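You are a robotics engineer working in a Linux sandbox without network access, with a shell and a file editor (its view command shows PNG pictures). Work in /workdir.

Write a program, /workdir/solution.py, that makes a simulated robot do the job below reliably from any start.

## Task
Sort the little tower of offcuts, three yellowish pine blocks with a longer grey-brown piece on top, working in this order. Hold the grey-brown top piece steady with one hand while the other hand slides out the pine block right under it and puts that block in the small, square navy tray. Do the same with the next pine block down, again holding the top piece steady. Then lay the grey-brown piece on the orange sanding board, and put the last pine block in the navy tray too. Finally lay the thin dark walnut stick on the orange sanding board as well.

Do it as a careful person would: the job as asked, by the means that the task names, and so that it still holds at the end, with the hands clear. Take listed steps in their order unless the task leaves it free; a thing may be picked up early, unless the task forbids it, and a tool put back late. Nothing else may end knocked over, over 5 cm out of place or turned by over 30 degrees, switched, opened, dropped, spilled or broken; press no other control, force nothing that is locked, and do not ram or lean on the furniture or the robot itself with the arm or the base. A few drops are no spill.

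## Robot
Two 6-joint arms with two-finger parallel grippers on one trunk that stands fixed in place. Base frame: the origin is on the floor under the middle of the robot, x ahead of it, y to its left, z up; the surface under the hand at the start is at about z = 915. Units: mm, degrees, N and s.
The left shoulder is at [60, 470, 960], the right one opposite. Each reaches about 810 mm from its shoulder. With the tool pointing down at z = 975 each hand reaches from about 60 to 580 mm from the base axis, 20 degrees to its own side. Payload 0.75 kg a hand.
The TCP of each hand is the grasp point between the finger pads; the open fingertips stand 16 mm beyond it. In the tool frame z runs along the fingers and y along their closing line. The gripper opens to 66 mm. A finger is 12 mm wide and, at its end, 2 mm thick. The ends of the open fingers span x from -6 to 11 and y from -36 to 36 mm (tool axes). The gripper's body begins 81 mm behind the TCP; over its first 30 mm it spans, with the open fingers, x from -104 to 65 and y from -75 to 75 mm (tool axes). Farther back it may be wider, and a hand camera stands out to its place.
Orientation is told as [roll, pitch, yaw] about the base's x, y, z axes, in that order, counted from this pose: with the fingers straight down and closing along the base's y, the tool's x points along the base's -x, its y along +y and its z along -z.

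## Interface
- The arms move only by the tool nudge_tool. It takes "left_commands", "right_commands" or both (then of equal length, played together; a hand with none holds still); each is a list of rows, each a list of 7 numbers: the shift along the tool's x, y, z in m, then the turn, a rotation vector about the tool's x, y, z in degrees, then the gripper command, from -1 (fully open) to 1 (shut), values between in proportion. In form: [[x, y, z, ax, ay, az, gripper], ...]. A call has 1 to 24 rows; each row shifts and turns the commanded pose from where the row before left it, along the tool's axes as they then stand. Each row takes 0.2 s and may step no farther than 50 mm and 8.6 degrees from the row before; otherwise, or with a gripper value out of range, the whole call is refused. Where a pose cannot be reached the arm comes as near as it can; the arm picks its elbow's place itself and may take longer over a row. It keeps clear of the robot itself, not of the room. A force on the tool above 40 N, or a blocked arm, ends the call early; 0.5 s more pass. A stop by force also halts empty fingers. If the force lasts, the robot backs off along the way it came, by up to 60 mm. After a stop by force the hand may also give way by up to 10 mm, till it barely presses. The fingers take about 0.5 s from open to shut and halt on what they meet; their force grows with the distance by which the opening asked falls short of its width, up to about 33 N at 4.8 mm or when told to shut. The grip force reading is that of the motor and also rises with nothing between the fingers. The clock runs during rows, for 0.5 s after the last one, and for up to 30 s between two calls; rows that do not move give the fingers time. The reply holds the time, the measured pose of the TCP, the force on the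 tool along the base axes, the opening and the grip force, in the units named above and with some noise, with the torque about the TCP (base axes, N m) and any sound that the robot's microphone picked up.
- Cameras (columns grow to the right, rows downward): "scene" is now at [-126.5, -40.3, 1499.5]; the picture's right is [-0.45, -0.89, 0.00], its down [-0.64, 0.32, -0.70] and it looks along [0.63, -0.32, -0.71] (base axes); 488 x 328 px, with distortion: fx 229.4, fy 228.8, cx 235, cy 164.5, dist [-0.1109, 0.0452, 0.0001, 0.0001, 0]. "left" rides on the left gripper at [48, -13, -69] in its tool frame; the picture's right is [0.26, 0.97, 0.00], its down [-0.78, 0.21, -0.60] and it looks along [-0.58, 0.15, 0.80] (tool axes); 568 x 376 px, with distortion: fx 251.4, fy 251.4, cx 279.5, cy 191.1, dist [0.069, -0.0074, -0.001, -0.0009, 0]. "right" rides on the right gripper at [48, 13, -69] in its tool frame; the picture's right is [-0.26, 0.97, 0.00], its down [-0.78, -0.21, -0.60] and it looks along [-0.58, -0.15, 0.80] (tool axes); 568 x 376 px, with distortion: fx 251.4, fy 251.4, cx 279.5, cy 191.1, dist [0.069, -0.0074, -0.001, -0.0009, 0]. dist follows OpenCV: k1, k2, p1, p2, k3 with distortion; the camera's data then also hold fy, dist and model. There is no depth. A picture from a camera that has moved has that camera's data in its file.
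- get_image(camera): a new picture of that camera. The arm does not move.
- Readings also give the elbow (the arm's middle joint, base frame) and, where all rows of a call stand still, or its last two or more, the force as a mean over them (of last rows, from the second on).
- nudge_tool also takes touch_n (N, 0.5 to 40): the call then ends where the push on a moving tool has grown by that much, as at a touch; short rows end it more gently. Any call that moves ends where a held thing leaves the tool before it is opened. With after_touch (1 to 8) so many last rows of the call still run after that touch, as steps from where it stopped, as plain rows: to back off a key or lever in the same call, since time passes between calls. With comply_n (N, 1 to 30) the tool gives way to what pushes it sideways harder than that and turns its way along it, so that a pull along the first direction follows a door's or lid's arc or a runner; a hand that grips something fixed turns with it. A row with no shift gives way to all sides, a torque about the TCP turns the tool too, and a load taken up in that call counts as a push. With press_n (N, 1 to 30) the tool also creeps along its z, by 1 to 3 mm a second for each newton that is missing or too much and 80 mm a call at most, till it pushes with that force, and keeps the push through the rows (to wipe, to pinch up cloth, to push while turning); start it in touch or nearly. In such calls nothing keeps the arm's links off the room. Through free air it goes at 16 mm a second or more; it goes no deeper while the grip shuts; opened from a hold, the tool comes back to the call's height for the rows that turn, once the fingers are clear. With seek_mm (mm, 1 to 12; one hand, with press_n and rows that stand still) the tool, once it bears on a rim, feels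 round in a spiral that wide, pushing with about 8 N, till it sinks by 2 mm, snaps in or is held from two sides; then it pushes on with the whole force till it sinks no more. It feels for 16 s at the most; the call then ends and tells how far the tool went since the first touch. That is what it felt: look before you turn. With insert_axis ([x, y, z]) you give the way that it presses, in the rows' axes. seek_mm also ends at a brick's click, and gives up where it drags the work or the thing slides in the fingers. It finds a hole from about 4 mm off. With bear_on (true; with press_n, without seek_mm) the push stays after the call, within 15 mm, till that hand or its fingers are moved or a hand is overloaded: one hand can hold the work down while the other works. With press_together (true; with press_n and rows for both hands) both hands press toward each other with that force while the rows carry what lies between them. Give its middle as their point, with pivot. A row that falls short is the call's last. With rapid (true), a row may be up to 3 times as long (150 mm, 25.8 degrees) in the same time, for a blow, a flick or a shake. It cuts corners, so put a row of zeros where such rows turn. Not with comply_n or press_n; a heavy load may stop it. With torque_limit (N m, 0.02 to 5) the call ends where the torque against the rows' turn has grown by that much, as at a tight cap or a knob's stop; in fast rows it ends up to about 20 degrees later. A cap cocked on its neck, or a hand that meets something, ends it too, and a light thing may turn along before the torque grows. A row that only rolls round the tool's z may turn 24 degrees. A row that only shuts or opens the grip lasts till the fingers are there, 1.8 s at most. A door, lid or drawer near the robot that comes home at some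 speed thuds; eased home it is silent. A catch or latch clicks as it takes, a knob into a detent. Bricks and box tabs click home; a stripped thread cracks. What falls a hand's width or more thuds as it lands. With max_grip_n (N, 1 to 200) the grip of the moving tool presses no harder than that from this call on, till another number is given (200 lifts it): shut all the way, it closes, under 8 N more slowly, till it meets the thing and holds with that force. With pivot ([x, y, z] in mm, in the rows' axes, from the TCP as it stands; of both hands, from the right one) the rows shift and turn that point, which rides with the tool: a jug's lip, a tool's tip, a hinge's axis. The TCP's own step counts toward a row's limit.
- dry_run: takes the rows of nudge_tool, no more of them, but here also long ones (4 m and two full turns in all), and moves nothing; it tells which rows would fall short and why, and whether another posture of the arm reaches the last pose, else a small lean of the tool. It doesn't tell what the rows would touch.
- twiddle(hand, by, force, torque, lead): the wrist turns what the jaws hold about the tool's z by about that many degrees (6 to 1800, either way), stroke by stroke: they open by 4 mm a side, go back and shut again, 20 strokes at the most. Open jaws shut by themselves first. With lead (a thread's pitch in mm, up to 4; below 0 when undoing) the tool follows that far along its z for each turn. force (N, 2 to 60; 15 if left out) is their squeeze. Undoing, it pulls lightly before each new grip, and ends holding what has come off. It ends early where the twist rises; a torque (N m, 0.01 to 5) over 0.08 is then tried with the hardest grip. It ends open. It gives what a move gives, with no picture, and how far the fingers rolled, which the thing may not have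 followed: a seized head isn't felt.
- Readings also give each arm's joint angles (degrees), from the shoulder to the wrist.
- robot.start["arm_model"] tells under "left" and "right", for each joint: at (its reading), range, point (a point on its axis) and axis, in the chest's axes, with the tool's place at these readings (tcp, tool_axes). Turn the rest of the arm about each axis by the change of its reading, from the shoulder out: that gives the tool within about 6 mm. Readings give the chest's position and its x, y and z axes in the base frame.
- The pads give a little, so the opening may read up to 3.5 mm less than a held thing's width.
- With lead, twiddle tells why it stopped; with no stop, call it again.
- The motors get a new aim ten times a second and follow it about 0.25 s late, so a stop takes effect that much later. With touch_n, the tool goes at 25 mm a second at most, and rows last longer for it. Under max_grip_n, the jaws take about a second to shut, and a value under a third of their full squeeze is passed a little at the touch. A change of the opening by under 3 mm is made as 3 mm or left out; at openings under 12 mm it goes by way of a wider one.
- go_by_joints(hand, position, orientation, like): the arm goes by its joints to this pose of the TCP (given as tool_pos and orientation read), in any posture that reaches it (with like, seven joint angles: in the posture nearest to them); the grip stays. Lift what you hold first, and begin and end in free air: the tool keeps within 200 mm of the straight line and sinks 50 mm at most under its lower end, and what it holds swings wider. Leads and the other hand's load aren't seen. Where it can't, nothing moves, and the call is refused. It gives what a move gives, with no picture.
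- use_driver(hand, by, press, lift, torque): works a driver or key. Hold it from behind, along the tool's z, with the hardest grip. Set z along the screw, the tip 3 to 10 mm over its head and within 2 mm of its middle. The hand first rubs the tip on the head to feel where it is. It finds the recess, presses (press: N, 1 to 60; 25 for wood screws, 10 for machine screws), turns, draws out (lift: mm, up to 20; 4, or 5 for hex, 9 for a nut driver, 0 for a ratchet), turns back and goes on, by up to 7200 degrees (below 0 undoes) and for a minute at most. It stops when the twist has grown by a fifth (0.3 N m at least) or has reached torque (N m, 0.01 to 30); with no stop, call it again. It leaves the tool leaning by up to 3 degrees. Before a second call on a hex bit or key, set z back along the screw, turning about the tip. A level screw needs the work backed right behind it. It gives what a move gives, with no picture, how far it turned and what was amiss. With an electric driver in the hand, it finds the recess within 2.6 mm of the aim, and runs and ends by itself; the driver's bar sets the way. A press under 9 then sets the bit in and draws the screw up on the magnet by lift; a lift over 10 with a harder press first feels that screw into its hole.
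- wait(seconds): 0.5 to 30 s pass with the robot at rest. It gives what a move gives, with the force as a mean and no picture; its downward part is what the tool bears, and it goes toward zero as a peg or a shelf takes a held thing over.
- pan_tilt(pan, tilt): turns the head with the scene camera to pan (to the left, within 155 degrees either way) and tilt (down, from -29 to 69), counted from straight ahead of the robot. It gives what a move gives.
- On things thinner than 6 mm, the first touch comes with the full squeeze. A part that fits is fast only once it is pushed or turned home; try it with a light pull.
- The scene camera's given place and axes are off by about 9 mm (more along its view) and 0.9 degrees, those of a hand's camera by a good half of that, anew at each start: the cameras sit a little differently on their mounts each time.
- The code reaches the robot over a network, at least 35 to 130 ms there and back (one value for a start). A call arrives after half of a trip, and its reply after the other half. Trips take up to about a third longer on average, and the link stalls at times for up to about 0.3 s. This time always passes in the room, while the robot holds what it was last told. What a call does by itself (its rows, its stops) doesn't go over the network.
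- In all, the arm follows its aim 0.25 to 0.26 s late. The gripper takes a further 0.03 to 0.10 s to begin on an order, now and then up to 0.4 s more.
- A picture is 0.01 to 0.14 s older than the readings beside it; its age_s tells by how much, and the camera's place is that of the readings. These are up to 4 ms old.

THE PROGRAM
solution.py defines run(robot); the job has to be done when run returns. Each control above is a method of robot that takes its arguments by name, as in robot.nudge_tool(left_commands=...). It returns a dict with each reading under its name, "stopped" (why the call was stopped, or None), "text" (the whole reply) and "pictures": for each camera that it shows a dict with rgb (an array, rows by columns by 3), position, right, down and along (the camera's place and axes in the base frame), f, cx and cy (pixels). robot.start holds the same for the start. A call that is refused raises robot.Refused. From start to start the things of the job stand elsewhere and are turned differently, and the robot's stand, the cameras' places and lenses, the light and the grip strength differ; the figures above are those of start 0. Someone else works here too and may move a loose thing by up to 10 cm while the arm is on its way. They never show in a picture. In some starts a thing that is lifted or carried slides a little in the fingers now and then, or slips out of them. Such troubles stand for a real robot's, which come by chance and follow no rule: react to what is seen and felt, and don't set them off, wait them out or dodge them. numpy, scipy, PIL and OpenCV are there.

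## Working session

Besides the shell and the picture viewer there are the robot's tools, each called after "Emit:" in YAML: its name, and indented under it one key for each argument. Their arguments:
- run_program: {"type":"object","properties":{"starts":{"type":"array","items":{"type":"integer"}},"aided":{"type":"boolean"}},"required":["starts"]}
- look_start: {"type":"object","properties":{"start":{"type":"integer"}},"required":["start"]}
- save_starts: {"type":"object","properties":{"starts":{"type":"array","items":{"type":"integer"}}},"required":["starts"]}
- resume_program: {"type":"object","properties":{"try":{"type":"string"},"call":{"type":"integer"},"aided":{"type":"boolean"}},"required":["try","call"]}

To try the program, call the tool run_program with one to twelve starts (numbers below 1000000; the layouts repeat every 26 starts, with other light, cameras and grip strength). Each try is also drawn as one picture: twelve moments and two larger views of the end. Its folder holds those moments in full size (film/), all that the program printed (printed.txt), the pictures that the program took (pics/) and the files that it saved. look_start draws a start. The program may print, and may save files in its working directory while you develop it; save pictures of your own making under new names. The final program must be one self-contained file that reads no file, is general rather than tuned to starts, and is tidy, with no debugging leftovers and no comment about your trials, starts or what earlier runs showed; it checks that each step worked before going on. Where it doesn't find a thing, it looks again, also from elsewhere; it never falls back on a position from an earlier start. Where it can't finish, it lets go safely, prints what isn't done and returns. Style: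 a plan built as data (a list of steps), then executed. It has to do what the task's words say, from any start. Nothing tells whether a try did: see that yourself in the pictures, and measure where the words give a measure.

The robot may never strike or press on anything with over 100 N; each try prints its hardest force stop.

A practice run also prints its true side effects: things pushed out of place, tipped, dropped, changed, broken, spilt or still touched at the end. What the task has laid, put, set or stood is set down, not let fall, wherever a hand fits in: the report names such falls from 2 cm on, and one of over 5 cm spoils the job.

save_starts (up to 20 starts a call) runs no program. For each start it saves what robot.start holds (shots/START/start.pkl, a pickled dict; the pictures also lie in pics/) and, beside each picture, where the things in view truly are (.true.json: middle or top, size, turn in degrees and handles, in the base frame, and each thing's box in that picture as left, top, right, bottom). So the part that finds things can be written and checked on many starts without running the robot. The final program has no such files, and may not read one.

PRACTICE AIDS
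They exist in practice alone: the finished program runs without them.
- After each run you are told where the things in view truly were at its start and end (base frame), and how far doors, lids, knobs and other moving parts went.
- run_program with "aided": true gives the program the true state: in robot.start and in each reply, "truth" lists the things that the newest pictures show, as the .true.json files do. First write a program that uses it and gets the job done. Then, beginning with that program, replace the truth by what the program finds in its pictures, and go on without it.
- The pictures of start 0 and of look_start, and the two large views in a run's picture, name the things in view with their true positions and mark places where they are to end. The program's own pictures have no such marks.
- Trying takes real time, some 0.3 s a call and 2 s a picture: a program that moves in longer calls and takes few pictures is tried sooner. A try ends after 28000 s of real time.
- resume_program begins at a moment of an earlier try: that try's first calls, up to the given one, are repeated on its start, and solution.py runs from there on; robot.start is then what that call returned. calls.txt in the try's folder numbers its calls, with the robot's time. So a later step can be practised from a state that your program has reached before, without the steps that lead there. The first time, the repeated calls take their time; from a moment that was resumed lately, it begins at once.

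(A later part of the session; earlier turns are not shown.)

Emit:
run_program:
  starts: [0,1,2,7,13,17,19,18]
  aided: true

```text
start 0: the program ran to its end; ended at 783 s after 356 calls; force stops 0; side effects: pine offcut was dropped, not set down; pine offcut was let fall 6 cm into its place; picture: runs/017_start0/film.png
truly, at the start (base frame, mm): grey offcut middle [370.0, -50.0, 966.0], turned -90.0 degrees; pine offcut middle [370.0, -50.0, 951.0], turned -90.0 degrees; pine offcut middle [370.0, -50.0, 934.0], turned -90.0 degrees; orange sanding board middle [550.0, -256.0, 924.0], turned -119.0 degrees; pine offcut middle [370.0, -50.0, 921.0], turned -90.0 degrees; short walnut trim middle [282.0, -185.0, 920.0], turned 79.0 degrees; drill chuck middle [422.0, 542.0, 1100.0], turned to 0.0 degrees (shut 0.0, open 360.0); trim router middle [350.0, 676.0, 1071.0], turned -78.0 degrees; router switch middle [297.0, 682.0, 1023.0], slid to 0.0 (shut 0.0, open 12.0); cordless drill middle [501.0, 584.0, 1048.0], turned 28.0 degrees; pack two release button middle [463.0, 564.0, 948.0], slid to -0.0 (shut 0.0, open 4.0); battery pack middle [350.0, 676.0, 940.0], turned -78.0 degrees; thin side template middle [410.0, 292.0, 919.0], turned -94.0 degrees; battery pack middle [510.0, 589.0, 940.0], turned 28.0 degrees; brad nailer middle [659.0, 490.0, 1072.0], turned 115.0 degrees; nailer trigger middle [660.0, 488.0, 1081.0], slid to -0.0 (shut 0.0, open 7.0)
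truly, at the end (base frame, mm): grey offcut middle [371.0, -56.0, 948.0], turned -90.0 degrees; pine offcut middle [370.0, 83.0, 929.0], turned -92.0 degrees; pine offcut middle [370.0, -49.0, 934.0], turned -90.0 degrees; orange sanding board middle [550.0, -256.0, 924.0], turned -119.0 degrees; pine offcut middle [370.0, -50.0, 921.0], turned -90.0 degrees; short walnut trim middle [282.0, -185.0, 920.0], turned 79.0 degrees; drill chuck middle [422.0, 542.0, 1100.0], turned to 0.0 degrees (shut 0.0, open 360.0); drill trigger middle [483.0, 574.0, 1055.0], slid to -0.0 (shut 0.0, open 8.0); thin side template middle [410.0, 292.0, 919.0], turned -94.0 degrees; trim router middle [350.0, 676.0, 1071.0], turned -78.0 degrees; cordless drill middle [501.0, 584.0, 1048.0], turned 28.0 degrees; pack two release button middle [463.0, 564.0, 948.0], slid to -0.0 (shut 0.0, open 4.0); battery pack middle [350.0, 676.0, 940.0], turned -78.0 degrees; battery pack middle [510.0, 589.0, 940.0], turned 28.0 degrees; brad nailer middle [659.0, 490.0, 1072.0], turned 115.0 degrees; nailer trigger middle [660.0, 488.0, 1081.0], slid to -0.0 (shut 0.0, open 7.0)
truly, parts that move: drill chuck turns from 0 (shut) to 360 (open) degrees: 0 at the start, 0 to 0 on the way, 0 at the end; router switch slides from 0 (shut) to 12 (open) mm: 0 at the start, 0 to 0 on the way, 0 at the end; pack two release button slides from 0 (shut) to 4 (open) mm: -0 at the start, -0 to -0 on the way, -0 at the end; nailer trigger slides from 0 (shut) to 7 (open) mm: -0 at the start, -0 to -0 on the way, -0 at the end; drill trigger slides from 0 (shut) to 8 (open) mm: -0 at the start, -0 to -0 on the way, -0 at the end; nailer safety nose slides from 0 (shut) to 6 (open) mm: -0 at the start, -0 to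 -0 on the way, -0 at the end; pack three release button slides from 0 (shut) to 4 (open) mm: -0 at the start, -0 to -0 on the way, -0 at the end
Setback: the top pine block has slipped from the left hand.
Setback: the left camera does not show the top pine block where it should be.
Setback: the left camera does not show the top pine block where it should be.
Setback: the left camera does not show the top pine block where it should be.
Setback: the left camera does not show the top pine block where it should be.
Setback: the left camera does not show the top pine block where it should be.
Setback: the left camera does not show the top pine block where it should be.
Setback: the left camera does not show the top pine block where it should be.
Setback: the left camera does not show the top pine block where it should be.
Setback: the left camera does not show the top pine block where it should be.
Setback: the left camera does not show the top pine block where it should be.
Setback: the left camera does not show the top pine block where it should be.
Setback: the left camera does not show the top pine block where it should be.
Setback: the left camera does not show the top pine block where it should be.
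Setback: the left camera does not show the top pine block where it should be.
Not done: put the top pine block in the tray; ease the middle pine block forward; slide the middle pine block out; put the middle pine block in the tray; lay the grey-brown piece on the board; put the bottom pine block in the tray; lay the walnut stick on the board

start 1: the program ran to its end; ended at 983 s after 606 calls; force stops 0; side effects: none; picture: runs/017_start1/film.png
truly, at the start (base frame, mm): grey offcut middle [370.0, 50.0, 966.0], turned -90.0 degrees; pine offcut middle [370.0, 50.0, 951.0], turned -90.0 degrees; small navy tray top [518.0, 129.0, 918.0], turned -167.0 degrees; pine offcut middle [370.0, 50.0, 934.0], turned -90.0 degrees; orange sanding board middle [557.0, -156.0, 924.0], turned -14.0 degrees; pine offcut middle [370.0, 50.0, 921.0], turned -90.0 degrees; short walnut trim middle [394.0, -275.0, 920.0], turned 43.0 degrees; small navy tray middle [518.0, 129.0, 942.0], turned -167.0 degrees; thin side template middle [410.0, 392.0, 919.0], turned -94.0 degrees
truly, at the end (base frame, mm): grey offcut middle [376.0, 29.0, 944.0], turned -90.0 degrees; pine offcut middle [556.0, 135.0, 928.0], turned -22.0 degrees; small navy tray top [557.0, 135.0, 918.0], turned -164.0 degrees; pine offcut middle [370.0, 83.0, 934.0], turned -91.0 degrees; orange sanding board middle [557.0, -156.0, 924.0], turned -14.0 degrees; pine offcut middle [370.0, 51.0, 921.0], turned -90.0 degrees; short walnut trim middle [394.0, -275.0, 920.0], turned 43.0 degrees; thin side template middle [410.0, 392.0, 919.0], turned -94.0 degrees; cordless drill middle [501.0, 684.0, 1048.0], turned 28.0 degrees
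truly, parts that move: nailer safety nose slides from 0 (shut) to 6 (open) mm: -0 at the start, -0 to -0 on the way, -0 at the end; pack three release button slides from 0 (shut) to 4 (open) mm: -0 at the start, -0 to -0 on the way, -0 at the end; drill chuck turns from 0 (shut) to 360 (open) degrees: 0 at the start, 0 to 0 on the way, 0 at the end; drill trigger slides from 0 (shut) to 8 (open) mm: -0 at the start, -0 to -0 on the way, -0 at the end; pack two release button slides from 0 (shut) to 4 (open) mm: -0 at the start, -0 to -0 on the way, -0 at the end; nailer trigger slides from 0 (shut) to 7 (open) mm: -0 at the start, -0 to -0 on the way, -0 at the end
Setback: the left hand has closed to 35.5 mm, not on the top pine block.
Setback: the middle pine block has moved.
Setback: it did not work to hold the grey-brown piece over the middle pine block.
Setback: the left camera does not show the middle pine block where it should be.
Setback: the left camera does not show the middle pine block where it should be.
Setback: the middle pine block has moved.
Setback: the middle pine block has moved.
Setback: the middle pine block has moved.
Setback: the middle pine block has moved.
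Setback: the middle pine block has moved.
Setback: the left camera does not show the middle pine block where it should be.
Setback: the left camera does not show the middle pine block where it should be.
Setback: the left camera does not show the middle pine block where it should be.
Setback: the left camera does not show the middle pine block where it should be.
Setback: the left camera does not show the middle pine block where it should be.
Not done: ease the middle pine block forward; slide the middle pine block out; put the middle pine block in the tray; lay the grey-brown piece on the board; have the tray near its own place; put the bottom pine block in the tray; lay the walnut stick on the board

start 2: the program ran to its end; ended at 621 s after 334 calls; force stops 0; side effects: none; picture: runs/017_start2/film.png
truly, at the start (base frame, mm): grey offcut middle [420.0, 0.0, 966.0], turned -90.0 degrees; pine offcut middle [420.0, 0.0, 951.0], turned -90.0 degrees; small navy tray top [579.0, 60.0, 918.0], turned 1.0 degrees; pine offcut middle [420.0, 0.0, 934.0], turned -90.0 degrees; orange sanding board middle [670.0, -190.0, 924.0], turned -20.0 degrees; pine offcut middle [420.0, 0.0, 921.0], turned -90.0 degrees; short walnut trim middle [453.0, -205.0, 920.0], turned -78.0 degrees; drill chuck middle [472.0, 592.0, 1100.0], turned to 0.0 degrees (shut 0.0, open 360.0); router switch middle [347.0, 732.0, 1023.0], slid to 0.0 (shut 0.0, open 12.0); trim router middle [400.0, 726.0, 1071.0], turned -78.0 degrees; thin side template middle [460.0, 342.0, 919.0], turned -94.0 degrees; cordless drill middle [551.0, 634.0, 1048.0], turned 28.0 degrees; pack two release button middle [513.0, 614.0, 948.0], slid to -0.0 (shut 0.0, open 4.0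); battery pack middle [400.0, 726.0, 940.0], turned -78.0 degrees; battery pack middle [560.0, 639.0, 940.0], turned 28.0 degrees; brad nailer middle [709.0, 539.0, 1072.0], turned 115.0 degrees
truly, at the end (base frame, mm): grey offcut middle [648.0, -178.0, 939.0], turned -111.0 degrees; pine offcut middle [574.0, 57.0, 928.0], turned -38.0 degrees; small navy tray top [579.0, 60.0, 918.0], turned 1.0 degrees; pine offcut middle [572.0, 59.0, 944.0], turned -38.0 degrees; orange sanding board middle [670.0, -190.0, 924.0], turned -20.0 degrees; pine offcut middle [572.0, 59.0, 958.0], turned -38.0 degrees; short walnut trim middle [698.0, -225.0, 938.0], turned 54.0 degrees; drill chuck middle [472.0, 592.0, 1100.0], turned to 0.0 degrees (shut 0.0, open 360.0); thin side template middle [460.0, 342.0, 919.0], turned -94.0 degrees; trim router middle [400.0, 726.0, 1071.0], turned -78.0 degrees; pack two release button middle [513.0, 614.0, 948.0], slid to -0.0 (shut 0.0, open 4.0); cordless drill middle [551.0, 634.0, 1048.0], turned 28.0 degrees; battery pack middle [400.0, 726.0, 940.0], turned -78.0 degrees
truly, parts that move: drill chuck turns from 0 (shut) to 360 (open) degrees: 0 at the start, 0 to 0 on the way, 0 at the end; router switch slides from 0 (shut) to 12 (open) mm: 0 at the start, 0 to 0 on the way, 0 at the end; pack two release button slides from 0 (shut) to 4 (open) mm: -0 at the start, -0 to -0 on the way, -0 at the end; drill trigger slides from 0 (shut) to 8 (open) mm: -0 at the start, -0 to -0 on the way, -0 at the end; nailer safety nose slides from 0 (shut) to 6 (open) mm: -0 at the start, -0 to -0 on the way, -0 at the end; nailer trigger slides from 0 (shut) to 7 (open) mm: -0 at the start, -0 to -0 on the way, -0 at the end; pack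 three release button slides from 0 (shut) to 4 (open) mm: -0 at the start, -0 to -0 on the way, -0 at the end
Setback: the left camera does not show the navy tray where it should be.
Setback: the grey-brown piece has slipped from the right hand.
The job is done.

start 7: the program ran to its end; ended at 561 s after 352 calls; force stops 1, the hardest at 40 N; side effects: none; picture: runs/017_start7/film.png
truly, at the start (base frame, mm): grey offcut middle [420.0, 100.0, 966.0], turned -90.0 degrees; pine offcut middle [420.0, 100.0, 951.0], turned -90.0 degrees; small navy tray top [593.0, 174.0, 918.0], turned -165.0 degrees; pine offcut middle [420.0, 100.0, 934.0], turned -90.0 degrees; orange sanding board middle [623.0, -55.0, 924.0], turned 90.0 degrees; pine offcut middle [420.0, 100.0, 921.0], turned -90.0 degrees; short walnut trim middle [357.0, -180.0, 920.0], turned 130.0 degrees; small navy tray middle [593.0, 174.0, 942.0], turned -165.0 degrees; thin side template middle [460.0, 442.0, 919.0], turned -94.0 degrees
truly, at the end (base frame, mm): grey offcut middle [601.0, -52.0, 939.0], turned -143.0 degrees; pine offcut middle [594.0, 174.0, 928.0], turned -30.0 degrees; small navy tray top [593.0, 174.0, 918.0], turned -165.0 degrees; pine offcut middle [593.0, 172.0, 944.0], turned -47.0 degrees; orange sanding board middle [623.0, -55.0, 924.0], turned 90.0 degrees; pine offcut middle [592.0, 171.0, 958.0], turned -29.0 degrees; short walnut trim middle [655.0, -88.0, 938.0], turned 22.0 degrees; thin side template middle [460.0, 442.0, 919.0], turned -94.0 degrees
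truly, parts that move: drill chuck turns from 0 (shut) to 360 (open) degrees: 0 at the start, 0 to 0 on the way, 0 at the end; nailer safety nose slides from 0 (shut) to 6 (open) mm: -0 at the start, -0 to -0 on the way, -0 at the end; pack three release button slides from 0 (shut) to 4 (open) mm: -0 at the start, -0 to -0 on the way, -0 at the end; pack two release button slides from 0 (shut) to 4 (open) mm: -0 at the start, -0 to -0 on the way, -0 at the end; nailer trigger slides from 0 (shut) to 7 (open) mm: -0 at the start, -0 to -0 on the way, -0 at the end; drill trigger slides from 0 (shut) to 8 (open) mm: -0 at the start, -0 to -0 on the way, -0 at the end
Setback: the walnut stick has slipped from the right hand.
The job is done.

start 13: the program ran to its end; ended at 530 s after 324 calls; force stops 0; side effects: none; picture: runs/017_start13/film.png
truly, at the start (base frame, mm): grey offcut middle [370.0, 0.0, 966.0], turned -90.0 degrees; pine offcut middle [370.0, 0.0, 951.0], turned -90.0 degrees; small navy tray top [542.0, 53.0, 918.0], turned 167.0 degrees; pine offcut middle [370.0, 0.0, 934.0], turned -90.0 degrees; orange sanding board middle [617.0, -154.0, 924.0], turned 106.0 degrees; pine offcut middle [370.0, 0.0, 921.0], turned -90.0 degrees; short walnut trim middle [353.0, -126.0, 920.0], turned 82.0 degrees; small navy tray middle [542.0, 53.0, 942.0], turned 167.0 degrees; thin side template middle [410.0, 342.0, 919.0], turned -94.0 degrees
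truly, at the end (base frame, mm): grey offcut middle [609.0, -127.0, 939.0], turned -164.0 degrees; pine offcut middle [548.0, 47.0, 928.0], turned -12.0 degrees; small navy tray top [543.0, 53.0, 918.0], turned 167.0 degrees; pine offcut middle [548.0, 47.0, 944.0], turned -29.0 degrees; orange sanding board middle [617.0, -154.0, 924.0], turned 107.0 degrees; pine offcut middle [547.0, 44.0, 958.0], turned -41.0 degrees; short walnut trim middle [638.0, -190.0, 938.0], turned 30.0 degrees; thin side template middle [410.0, 342.0, 919.0], turned -94.0 degrees; cordless drill middle [501.0, 634.0, 1048.0], turned 28.0 degrees; pack two release button middle [463.0, 614.0, 948.0], slid to -0.0 (shut 0.0, open 4.0); battery pack middle [510.0, 639.0, 940.0], turned 28.0 degrees
truly, parts that move: drill chuck turns from 0 (shut) to 360 (open) degrees: 0 at the start, 0 to 0 on the way, 0 at the end; router bit turns from 0 (shut) to 360 (open) degrees: 0 at the start, 0 to 0 on the way, 0 at the end; drill trigger slides from 0 (shut) to 8 (open) mm: -0 at the start, -0 to -0 on the way, -0 at the end; router switch slides from 0 (shut) to 12 (open) mm: 0 at the start, 0 to 0 on the way, 0 at the end; pack two release button slides from 0 (shut) to 4 (open) mm: -0 at the start, -0 to -0 on the way, -0 at the end; nailer safety nose slides from 0 (shut) to 6 (open) mm: -0 at the start, -0 to -0 on the way, -0 at the end; pack three release button slides from 0 (shut) to 4 (open) mm: -0 at the start, -0 to -0 on the way, -0 at the end; nailer trigger slides from 0 (shut) to 7 (open) mm: -0 at the start, -0 to -0 on the way, -0 at the end
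Setback: the grey-brown piece has moved.
The job is done.

start 17: the program ran to its end; ended at 534 s after 326 calls; force stops 0; side effects: pine offcut was dropped, not set down; pine offcut was let fall 10 cm into its place; picture: runs/017_start17/film.png
truly, at the start (base frame, mm): grey offcut middle [420.0, 100.0, 966.0], turned -90.0 degrees; pine offcut middle [420.0, 100.0, 951.0], turned -90.0 degrees; pine offcut middle [420.0, 100.0, 934.0], turned -90.0 degrees; orange sanding board middle [655.0, -100.0, 924.0], turned 74.0 degrees; pine offcut middle [420.0, 100.0, 921.0], turned -90.0 degrees; short walnut trim middle [426.0, -15.0, 920.0], turned 20.0 degrees; small navy tray middle [599.0, 170.0, 942.0], turned 90.0 degrees; thin side template middle [460.0, 442.0, 919.0], turned -94.0 degrees
truly, at the end (base frame, mm): grey offcut middle [638.0, -90.0, 939.0], turned -164.0 degrees; pine offcut middle [601.0, 162.0, 928.0], turned -42.0 degrees; pine offcut middle [591.0, 139.0, 941.0], turned -14.0 degrees; orange sanding board middle [655.0, -100.0, 924.0], turned 74.0 degrees; pine offcut middle [599.0, 200.0, 939.0], turned 17.0 degrees; short walnut trim middle [426.0, -15.0, 920.0], turned 20.0 degrees; thin side template middle [460.0, 442.0, 919.0], turned -94.0 degrees
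truly, parts that move: drill chuck turns from 0 (shut) to 360 (open) degrees: 0 at the start, 0 to 0 on the way, 0 at the end; nailer safety nose slides from 0 (shut) to 6 (open) mm: -0 at the start, -0 to -0 on the way, -0 at the end; pack three release button slides from 0 (shut) to 4 (open) mm: -0 at the start, -0 to -0 on the way, -0 at the end; pack two release button slides from 0 (shut) to 4 (open) mm: -0 at the start, -0 to -0 on the way, -0 at the end; nailer trigger slides from 0 (shut) to 7 (open) mm: -0 at the start, -0 to -0 on the way, -0 at the end
Setback: the bottom pine block has slipped from the left hand.
Setback: the left camera does not show the bottom pine block where it should be.
Setback: the left camera does not show the bottom pine block where it should be.
Setback: no grip takes the bottom pine block to the navy tray.
Setback: no grip takes the bottom pine block to the navy tray.
Setback: no grip takes the bottom pine block to the navy tray.
Setback: no grip takes the bottom pine block to the navy tray.
Setback: no grip takes the bottom pine block to the navy tray.
Setback: no grip takes the bottom pine block to the navy tray.
Setback: no grip takes the bottom pine block to the navy tray.
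Setback: no grip takes the bottom pine block to the navy tray.
Setback: no grip takes the bottom pine block to the navy tray.
Setback: no grip takes the bottom pine block to the navy tray.
Setback: no grip takes the bottom pine block to the navy tray.
Setback: no grip takes the bottom pine block to the navy tray.
Not done: put the bottom pine block in the tray; lay the walnut stick on the board

start 19: the program ran to its end; ended at 533 s after 323 calls; force stops 0; side effects: none; picture: runs/017_start19/film.png
truly, at the start (base frame, mm): grey offcut middle [370.0, 50.0, 966.0], turned -90.0 degrees; pine offcut middle [370.0, 50.0, 951.0], turned -90.0 degrees; small navy tray top [545.0, 120.0, 918.0], turned 2.0 degrees; pine offcut middle [370.0, 50.0, 934.0], turned -90.0 degrees; orange sanding board middle [631.0, -90.0, 924.0], turned 121.0 degrees; pine offcut middle [370.0, 50.0, 921.0], turned -90.0 degrees; short walnut trim middle [275.0, -187.0, 920.0], turned -71.0 degrees; small navy tray middle [545.0, 120.0, 942.0], turned 2.0 degrees; thin side template middle [410.0, 392.0, 919.0], turned -94.0 degrees
truly, at the end (base frame, mm): grey offcut middle [616.0, -66.0, 939.0], turned -147.0 degrees; pine offcut middle [546.0, 120.0, 928.0], turned -41.0 degrees; small navy tray top [545.0, 120.0, 918.0], turned 2.0 degrees; pine offcut middle [547.0, 121.0, 944.0], turned -11.0 degrees; orange sanding board middle [631.0, -90.0, 924.0], turned 121.0 degrees; pine offcut middle [549.0, 124.0, 958.0], turned -35.0 degrees; short walnut trim middle [637.0, -120.0, 938.0], turned 33.0 degrees; thin side template middle [410.0, 392.0, 919.0], turned -94.0 degrees; cordless drill middle [501.0, 684.0, 1048.0], turned 28.0 degrees
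truly, parts that move: pack two release button slides from 0 (shut) to 4 (open) mm: -0 at the start, -0 to -0 on the way, -0 at the end; nailer safety nose slides from 0 (shut) to 6 (open) mm: -0 at the start, -0 to -0 on the way, -0 at the end; pack three release button slides from 0 (shut) to 4 (open) mm: -0 at the start, -0 to -0 on the way, -0 at the end; drill chuck turns from 0 (shut) to 360 (open) degrees: 0 at the start, 0 to 0 on the way, 0 at the end; drill trigger slides from 0 (shut) to 8 (open) mm: -0 at the start, -0 to -0 on the way, -0 at the end; nailer trigger slides from 0 (shut) to 7 (open) mm: -0 at the start, -0 to -0 on the way, -0 at the end
Setback: the grey-brown piece has slipped from the right hand.
The job is done.

start 18: the program ran to its end; ended at 766 s after 447 calls; force stops 0; side effects: none; picture: runs/017_start18/film.png
truly, at the start (base frame, mm): grey offcut middle [420.0, 100.0, 966.0], turned -90.0 degrees; pine offcut middle [420.0, 100.0, 951.0], turned -90.0 degrees; pine offcut middle [420.0, 100.0, 934.0], turned -90.0 degrees; orange sanding board middle [587.0, -123.0, 924.0], turned -170.0 degrees; pine offcut middle [420.0, 100.0, 921.0], turned -90.0 degrees; short walnut trim middle [376.0, -157.0, 920.0], turned 131.0 degrees; small navy tray middle [614.0, 143.0, 942.0], turned 71.0 degrees; thin side template middle [460.0, 442.0, 919.0], turned -94.0 degrees
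truly, at the end (base frame, mm): grey offcut middle [576.0, -121.0, 939.0], turned -101.0 degrees; pine offcut middle [618.0, 141.0, 928.0], turned -18.0 degrees; small navy tray top [616.0, 142.0, 918.0], turned 72.0 degrees; pine offcut middle [617.0, 140.0, 944.0], turned -31.0 degrees; orange sanding board middle [587.0, -123.0, 924.0], turned -170.0 degrees; pine offcut middle [614.0, 138.0, 958.0], turned -31.0 degrees; short walnut trim middle [628.0, -145.0, 938.0], turned 78.0 degrees; thin side template middle [460.0, 442.0, 919.0], turned -94.0 degrees
truly, parts that move: nailer safety nose slides from 0 (shut) to 6 (open) mm: -0 at the start, -0 to -0 on the way, -0 at the end; drill chuck turns from 0 (shut) to 360 (open) degrees: 0 at the start, 0 to 0 on the way, 0 at the end; pack two release button slides from 0 (shut) to 4 (open) mm: -0 at the start, -0 to -0 on the way, -0 at the end; pack three release button slides from 0 (shut) to 4 (open) mm: -0 at the start, -0 to -0 on the way, -0 at the end; nailer trigger slides from 0 (shut) to 7 (open) mm: -0 at the start, -0 to -0 on the way, -0 at the end; drill trigger slides from 0 (shut) to 8 (open) mm: -0 at the start, -0 to -0 on the way, -0 at the end
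Setback: the middle pine block has slipped from the left hand.
Setback: the walnut stick has moved.
Setback: the right camera does not show the walnut stick where it should be.
Setback: the walnut stick has moved.
Setback: the walnut stick has slipped from the right hand.
The job is done.
```

```bash
cd /workdir; ls; ls dev; wc -l dev/p*.py; cat build.sh; cat dev/fault_table.txt; cat dev/faults.py
```

```text
build.sh
dev
pics
runs
sh.py
shots
solution.py
start0
v
base0.py
debug.py
e1.py
e2.py
e3.py
e4.py
e5.py
e6.py
ed.py
fault_table.txt
faults.py
kin.py
layouts.pkl
ld.py
p1_geom.py
p2_arm.py
p3_shapes.py
p4_view.py
p5_hand.py
p6_world.py
p7_plan.py
p8_job.py
p9_steps.py
replay.py
sheet.py
t_survey.py
  101 dev/p1_geom.py
  220 dev/p2_arm.py
  159 dev/p3_shapes.py
  345 dev/p4_view.py
  193 dev/p5_hand.py
  234 dev/p6_world.py
  136 dev/p7_plan.py
  231 dev/p8_job.py
  248 dev/p9_steps.py
 1867 total
#!/bin/bash
cd /workdir; cat dev/p[0-9]*_*.py > solution.py
[ "$1" = final ] || cat dev/debug.py >> solution.py
if [ "$1" = faults ]; then (echo "FAULT_TABLE = '''"; cat dev/fault_table.txt; echo "'''"; cat dev/faults.py) >> solution.py; fi
python -c "import ast;ast.parse(open('/workdir/solution.py').read())" && wc -l solution.py
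FAULTS = {
 0: [('slip','top','lay:lef:nav',1), ('move','stick','pick:rig:wal:san',1,70,-60,30)],
 1: [('slip','grey','nip:top close_in:lef:top',2), ('move','board','lay:rig:san',1,-60,70,20)],
 2: [('move','tray','lay:lef:nav',1,20,95,25), ('slip','grey','put:gre:san',2)],
 7: [('move','bottom','pick:lef:bot:nav',1,60,70,25), ('slip','stick','put:wal:san',2)],
 13: [('move','bottom','pick:rig:gre:san',1,-50,80,10), ('slip','middle','slide_out:mid',2)],
 17: [('slip','bottom','lay:lef:nav',4), ('slip','stick','lay:rig:san',4)],
 19: [('slip','top','nip:top',2), ('slip','grey','put:top:nav lay:lef:nav',1)],
 18: [('slip','middle','lay:lef:nav',2), ('slip','stick','lay:rig:san',1)],
}

# ---- fault injection, development only
_STICKS = {0: [282, -185], 1: [394, -275], 2: [453, -205], 3: [459, -321], 4: [338, -289], 5: [425, -346], 6: [348, -318], 7: [357, -180], 8: [333, -225], 9: [392, -277], 10: [293, -373], 11: [374, -148], 12: [399, -329], 13: [353, -126], 14: [317, -309], 15: [385, -341], 16: [499, -241], 17: [426, -15], 18: [376, -157], 19: [275, -187], 20: [287, -200], 21: [334, -384], 22: [369, -151], 23: [299, -194], 24: [361, -243], 25: [321, -240]}
exec(compile(FAULT_TABLE, 'faults', 'exec'))
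_S['ctx'] = []
def _ctx(name):
    old = getattr(Job, name)
    def new(self, *a, **k):
        _S['ctx'].append(':'.join([name] + [getattr(x, 'name', getattr(x, 'side', ''))[:3] for x in a if hasattr(x, 'name') or hasattr(x, 'side')]))
        try: return old(self, *a, **k)
        finally: _S['ctx'].pop()
    setattr(Job, name, new)
for _n in ('steady', 'nip', 'slide_out', 'put', 'pick', 'lay', 'close_in'): _ctx(_n)
def _due(kind):
    for f in _S['faults']:
        if f[0] == kind and f[3] > 0 and all(c in _S['ctx'] for c in f[2].split()):
            th = getattr(_S['job'], f[1])
            if kind == 'slip' and not th.holder: continue
            f[3] -= 1
            if f[3] == 0: return f, th
    return None, None
_fo = Arm.follow
def _fo2(self, path, *a, **k):
    f, th = _due('move')
    if f:
        _log('#### FAKE MOVE', f); th.rest = shifted(th.rest @ flat_pose(0, 0, 0, f[6]), (f[4], f[5], 0))
    f, th = _due('slip')
    if f:
        _fo(self, path[:max(1, len(path) // 2)], *a, **k); h = th.holder
        _log('#### FAKE SLIP', f, th.place); h.fingers(th.size[1] + 12); h.fingers(0); self.link.check_grips()
    return _fo(self, path, *a, **k)
Arm.follow = _fo2
_main0 = run
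def run(robot):
    p = [t['centre'] for t in robot.start.get('truth', []) if t['name'] == 'short walnut trim']
    k = min(_STICKS, key=lambda k: np.hypot(*np.subtract(_STICKS[k], p[0][:2]))) if p else None
    _S['faults'] = [list(f) for f in FAULTS.get(k, [])]
    _main0(robot)
```

```bash
cd /workdir; cat dev/p1*.py dev/p2*.py
```

```text
import collections
import copy
import functools
import itertools

import cv2
import numpy as np
from scipy.spatial import ConvexHull
from scipy.spatial.transform import Rotation

# ------------------------------------------------------------------ geometry
# Poses are 4 x 4 matrices in the base frame; lengths in mm, angles in degrees.

BENCH = 915.0


def turn(axes, *angles):
    """Turns about the named axes, each about its axis as the turns before have left it."""
    R = np.eye(3)
    for axis, angle in zip(axes, np.radians(angles)):
        i, j = {"x": (1, 2), "y": (2, 0), "z": (0, 1)}[axis]
        step, c, s = np.eye(3), np.cos(angle), np.sin(angle)
        step[i, i], step[i, j], step[j, i], step[j, j] = c, -s, s, c
        R = R @ step
    return R


def pose(position=(0, 0, 0), axes=None):
    T = np.eye(4)
    T[:3, 3] = position
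    if axes is not None:
        T[:3, :3] = axes
    return T


def flat_pose(x, y, z, yaw):
    return pose((x, y, z), turn("z", yaw))


def tool_axes(heading, dip):
    """Axes of a tool that points along `heading`, `dip` below level, closing level."""
    return turn("zy", heading, 90 + dip)


def inverse(T):
    return pose(-T[:3, :3].T @ T[:3, 3], T[:3, :3].T)


def apply(T, points):
    return np.asarray(points, float) @ T[:3, :3].T + T[:3, 3]


def shifted(T, by):
    return pose(T[:3, 3] + by, T[:3, :3])


def rotvec(R):
    return Rotation.from_matrix(R).as_rotvec(degrees=True)


def from_rotvec(v):
    return Rotation.from_rotvec(v, degrees=True).as_matrix()


def gap(A, B):
    """Distance and angle between two poses."""
    return (np.linalg.norm(A[:3, 3] - B[:3, 3]),
            np.linalg.norm(rotvec(A[:3, :3].T @ B[:3, :3])))


def between(A, B, t):
    R = A[:3, :3] @ from_rotvec(t * rotvec(A[:3, :3].T @ B[:3, :3]))
    return pose(A[:3, 3] + t * (B[:3, 3] - A[:3, 3]), R)


def yaw_of(T):
    return np.degrees(np.arctan2(T[1, 0], T[0, 0]))


def tilt_of(T):
    return np.degrees(np.arccos(np.clip(T[2, 2], -1, 1)))


def ahead(T):
    """The level direction in which a tool points."""
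    way = np.array([T[1, 1], -T[0, 1], 0])
    return way / np.linalg.norm(way)


def backed(T, back, up, leftward=0):
    x, y, _ = ahead(T)
    return shifted(T, [-back * x - leftward * y, -back * y + leftward * x, up])


def wrap(degrees, period=360.0):
    return (degrees + period / 2) % period - period / 2


class Trouble(Exception):
    """A step did not work out."""


# ---------------------------------------------------------------------- arms

UPPER_ARM, FOREARM, HAND = np.hypot(300, 60), 300.0, 200.0
ELBOW_SET = np.degrees(np.arctan2(60, 300))
JOINT_LOW = np.array([-170, -100, 2, -170, 8, -168.0])
JOINT_HIGH = np.array([170, 67, 172, 170, 123, 168.0])
JOINT_SCATTER = np.array([0.06, 0.12, 0.13, 0.18, 0.08, 0.15])
STRETCHED, FULL_STRETCH = 540, 590
FULL_OPENING = 66.0
TOOL_DOWN = np.diag([-1, 1, -1.0])


class Link:
    """The robot, and the newest readings that it gave."""

    def __init__(self, robot):
        self.robot, self.readings, self.arms = robot, robot.start, []

    def do(self, control, **arguments):
        """Runs a control that moves the robot; returns why it stopped early, or None."""
        try:
            self.readings = getattr(self.robot, control)(**arguments)
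        except self.robot.Refused as refusal:
            return str(refusal)
        return self.readings["stopped"] or next((key for key in self.readings if "out of reach" in key), None)

    def check_grips(self):
        for arm in self.arms:
            if arm.emptied:
                raise Trouble(f"the {arm.held.name} has slipped from the {arm.side} hand")

    def picture(self, camera):
        return self.robot.get_image(camera=camera)["pictures"][camera]


class Arm:
    """One arm, steered so that its read pose arrives where it is wanted.

    Each joint sticks until its aim is a dead band away, so every aim is given
    that much lead in the direction in which the joint has to go.
    """

    def __init__(self, link, side):
        self.link, self.side = link, side
        self.shoulder = np.array([60.0, 470.0 if side == "left" else -470.0, 960.0])
        self.aim, self.grip, self.held = None, -1.0, None
        self.learned = np.zeros((2, 6))
        self.way = np.zeros(6)
        link.arms.append(self)

    @property
    def read(self):
        angles = self.link.readings[self.side + "_orientation"]
        return pose(self.link.readings[self.side + "_tool_pos"], turn("zyx", *angles[::-1]) @ TOOL_DOWN)

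    @property
    def width(self):
        return self.link.readings[self.side + "_width"]

    @property
    def emptied(self):
        return self.held is not None and not -5 < self.width - self.held.size[1] < 4

    def forward(self, q):
        elbow = self.shoulder + turn("zy", q[0], q[1] + ELBOW_SET)[:, 2] * UPPER_ARM
        fore = turn("zy", q[0], q[1] + q[2])
        axes = fore @ turn("zyz", *q[3:])
        return pose(elbow + fore[:, 2] * FOREARM + axes[:, 2] * HAND, axes)

    def stretch(self, T):
        """How far the wrist is from the shoulder at this pose."""
        return np.linalg.norm(T[:3, 3] - T[:3, 2] * HAND - self.shoulder)

    def joints(self, T, reach=UPPER_ARM + FOREARM):
        """The joint angles for a pose; where that is out of reach, the wrist stays behind."""
        wrist = T[:3, 3] - T[:3, 2] * HAND - self.shoulder
        out = np.hypot(wrist[0], wrist[1])
        bend = np.arccos(np.clip((min(self.stretch(T), reach) ** 2 - UPPER_ARM ** 2 - FOREARM ** 2)
                                 / (2 * UPPER_ARM * FOREARM), -1, 1))
        lean = np.arctan2(out, wrist[2]) - np.arctan2(FOREARM * np.sin(bend), UPPER_ARM + FOREARM * np.cos(bend))
        swing, lean, bend = np.degrees([np.arctan2(wrist[1], wrist[0]), lean, bend])
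        M = turn("zy", swing, lean + bend).T @ T[:3, :3]
        wrist_joints = np.degrees([np.arctan2(M[1, 2], M[0, 2]), np.arccos(np.clip(M[2, 2], -1, 1)),
                                   np.arctan2(M[2, 1], -M[2, 0])])
        return np.array([swing, lean - ELBOW_SET, bend + ELBOW_SET, *wrist_joints])

    def leaned(self, T):
        """The pose itself or, if that is too far, its place with the tool laid a little flatter."""
        return T @ pose(axes=turn("y", -np.clip((self.stretch(T) - FULL_STRETCH) / 2.8, 0, 10)))

    def nearest(self, T):
        return np.clip(self.joints(self.leaned(T), FULL_STRETCH), JOINT_LOW, JOINT_HIGH)

    def spare(self, T):
        """How far the nearest joint is from its limit at this pose."""
        q = self.joints(T, FULL_STRETCH)
        return min((q - JOINT_LOW).min(), (JOINT_HIGH - q).min())

    def leads(self, q):
        """How far the aim must lead each joint to move it backward and forward."""
        T = self.forward(q)
        out = np.linalg.norm((T[:3, 3] - T[:3, 2] * HAND / 2 - self.shoulder)[:2])
        weight = np.array([-T[1, 2], T[0, 2], 0]) @ turn("zyz", q[0], q[1] + q[2], q[3])
        middle = np.array([0, 0.17 - out / 322, -0.35, -0.45 * weight[2], -0.35 * weight[1], 0])
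        half = np.array([0.15, 0.24 + out / 570, 0.48, 0.25, 0.28, 0.25])
        return self.learned + [middle - half, middle + half]

    def anchor(self):
        """Sets a known aim, where the arm stands; rows only tell how the aim is to change."""
        q = self.joints(self.read)
        aim = self.forward(q + self.leads(q).mean(axis=0))
        angles = Rotation.from_matrix(aim[:3, :3] @ TOOL_DOWN).as_euler("xyz", degrees=True)
        why = self.link.do("go_by_joints", hand=self.side, position=aim[:3, 3].tolist(), orientation=angles.tolist(),
                           like=list(self.link.readings[self.side + "_joint angles"]))
        self.aim = self.read if why else aim

    def send(self, aims, rests):
        """Plays the aims as rows; returns why the arm stopped early, or None."""
        if self.aim is None:
            self.anchor()
        rows = []
        for aim in aims:
            distance, angle = gap(self.aim, aim)
            parts = int(max(distance / 48, angle / 8.3)) + 1
            for step in [between(self.aim, aim, (k + 1) / parts) for k in range(parts)]:
                change = inverse(self.aim) @ step
                rows.append([*(change[:3, 3] / 1000), *rotvec(change[:3, :3]), self.grip])
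                self.aim = step
        rows += [[0, 0, 0, 0, 0, 0, self.grip]] * rests
        for first in range(0, len(rows), 24):
            batch = [[float(value) for value in row] for row in rows[first:first + 24]]
            why = self.link.do("nudge_tool", **{self.side + "_commands": batch})
            if why:
                self.aim = None
                return why

    def follow(self, path, caution=0.0, rests=1, free=True, tries=3):
        """Runs along a list of joint positions and, in free air, learns from where it ends.

        A stretched arm can mistake its own friction for a force; then it goes on at half the pace.
        """
        start = self.joints(self.read)
        way, aims = np.zeros(6), []
        for before, q in zip([start] + path, path):
            way = np.clip(way + (q - before) / 0.04, -1, 1)
            back, forth = self.leads(q)
            share = way * np.where(way * self.way > 0.9, 1, 1 - caution)
            aims.append(self.forward(q + (forth + back) / 2 + share * (forth - back) / 2))
        why = self.send(aims, rests)
        self.link.check_grips()
        end = self.joints(self.read)
        if why:
            if "force" not in why or self.stretch(self.read) < STRETCHED - 30 or tries == 1:
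                raise Trouble(f"the {self.side} arm was stopped ({why})")
            rest = path[np.linalg.norm(path - end, axis=1).argmin():]
            halves = [q for before, after in zip([end] + rest, rest) for q in ((before + after) / 2, after)]
            return self.follow(halves, caution, rests, free, tries - 1)
        surprise = self.joints(self.aim) - end - self.leads(end)
        for j in np.flatnonzero((np.abs(way) > 0.9) & free):
            side = int(way[j] > 0)
            if abs(end[j] - start[j]) > 0.12:
                change = np.clip(surprise[side, j], -0.6, 0.6)
                self.learned[side, j] += 0.55 * change
                self.learned[1 - side, j] += 0.15 * change
            elif surprise[side, j] * way[j] > 0:
                self.learned[side, j] += min(abs(surprise[side, j]), 0.3) * way[j]
        self.learned = np.clip(self.learned, -0.9, 0.9)
        self.way = way

    def line(self, goal, step=15.0, free=True):
        """Moves the tool straight to `goal`, about `step` mm a row."""
        distance, angle = gap(self.read, goal)
        count = int(max(distance, 4 * angle) / step) + 2
        self.follow([self.nearest(between(self.read, goal, t)) for t in eased(count)], free=free)

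    def trim(self, goal, slack):
        """One small correction, by those joints that are likeliest to improve things."""
        now = self.joints(self.read)
        here = self.forward(now)

        def miss(T):
            return np.r_[(T[:3, 3] - here[:3, 3]) / [1, 1, slack], 0.6 * rotvec(T[:3, :3] @ here[:3, :3].T)]

        J = np.column_stack([miss(self.forward(now + 0.1 * e)) * 10 for e in np.eye(6)])
        scatter = (np.linalg.norm(J, axis=0) * JOINT_SCATTER) ** 2
        options = []
        for used in map(np.array, itertools.product([False, True], repeat=6)):
            if used.any():
                change = np.zeros(6)
                change[used] = np.linalg.lstsq(J[:, used], miss(goal), rcond=None)[0]
                options.append((np.sum((J @ change - miss(goal)) ** 2) + scatter[used].sum(), change))
        change = min(options, key=lambda option: option[0])[1]
        self.follow([now + change / 2, now + change], caution=0.25)

    def settle(self, goal, within, slack):
        """Moves straight to `goal`, corrects until the tool is there, and rests. Height has `slack` times the play."""
        goal = self.forward(self.nearest(goal))
        for _ in range(6):
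            distance, angle = np.linalg.norm((self.read - goal)[:3, 3] / [1, 1, slack]), gap(self.read, goal)[1]
            if distance < within and angle < 1.2 * within:
                break
            if distance > 5 or angle > 2.5:
                self.line(goal, 8)
            else:
                self.trim(goal, slack)
        self.relax()

    def relax(self):
        """Takes the lead off the joints, so that the arm neither pushes nor creeps on."""
        self.follow([self.joints(self.read)])

    def fingers(self, opening):
        self.grip = float(np.clip(1 - 2 * opening / FULL_OPENING, -1, 1))
        if self.send([], rests=3):
            self.send([], rests=3)


def eased(count):
    return (1 - np.cos(np.pi * np.arange(1, count + 1) / count)) / 2
```

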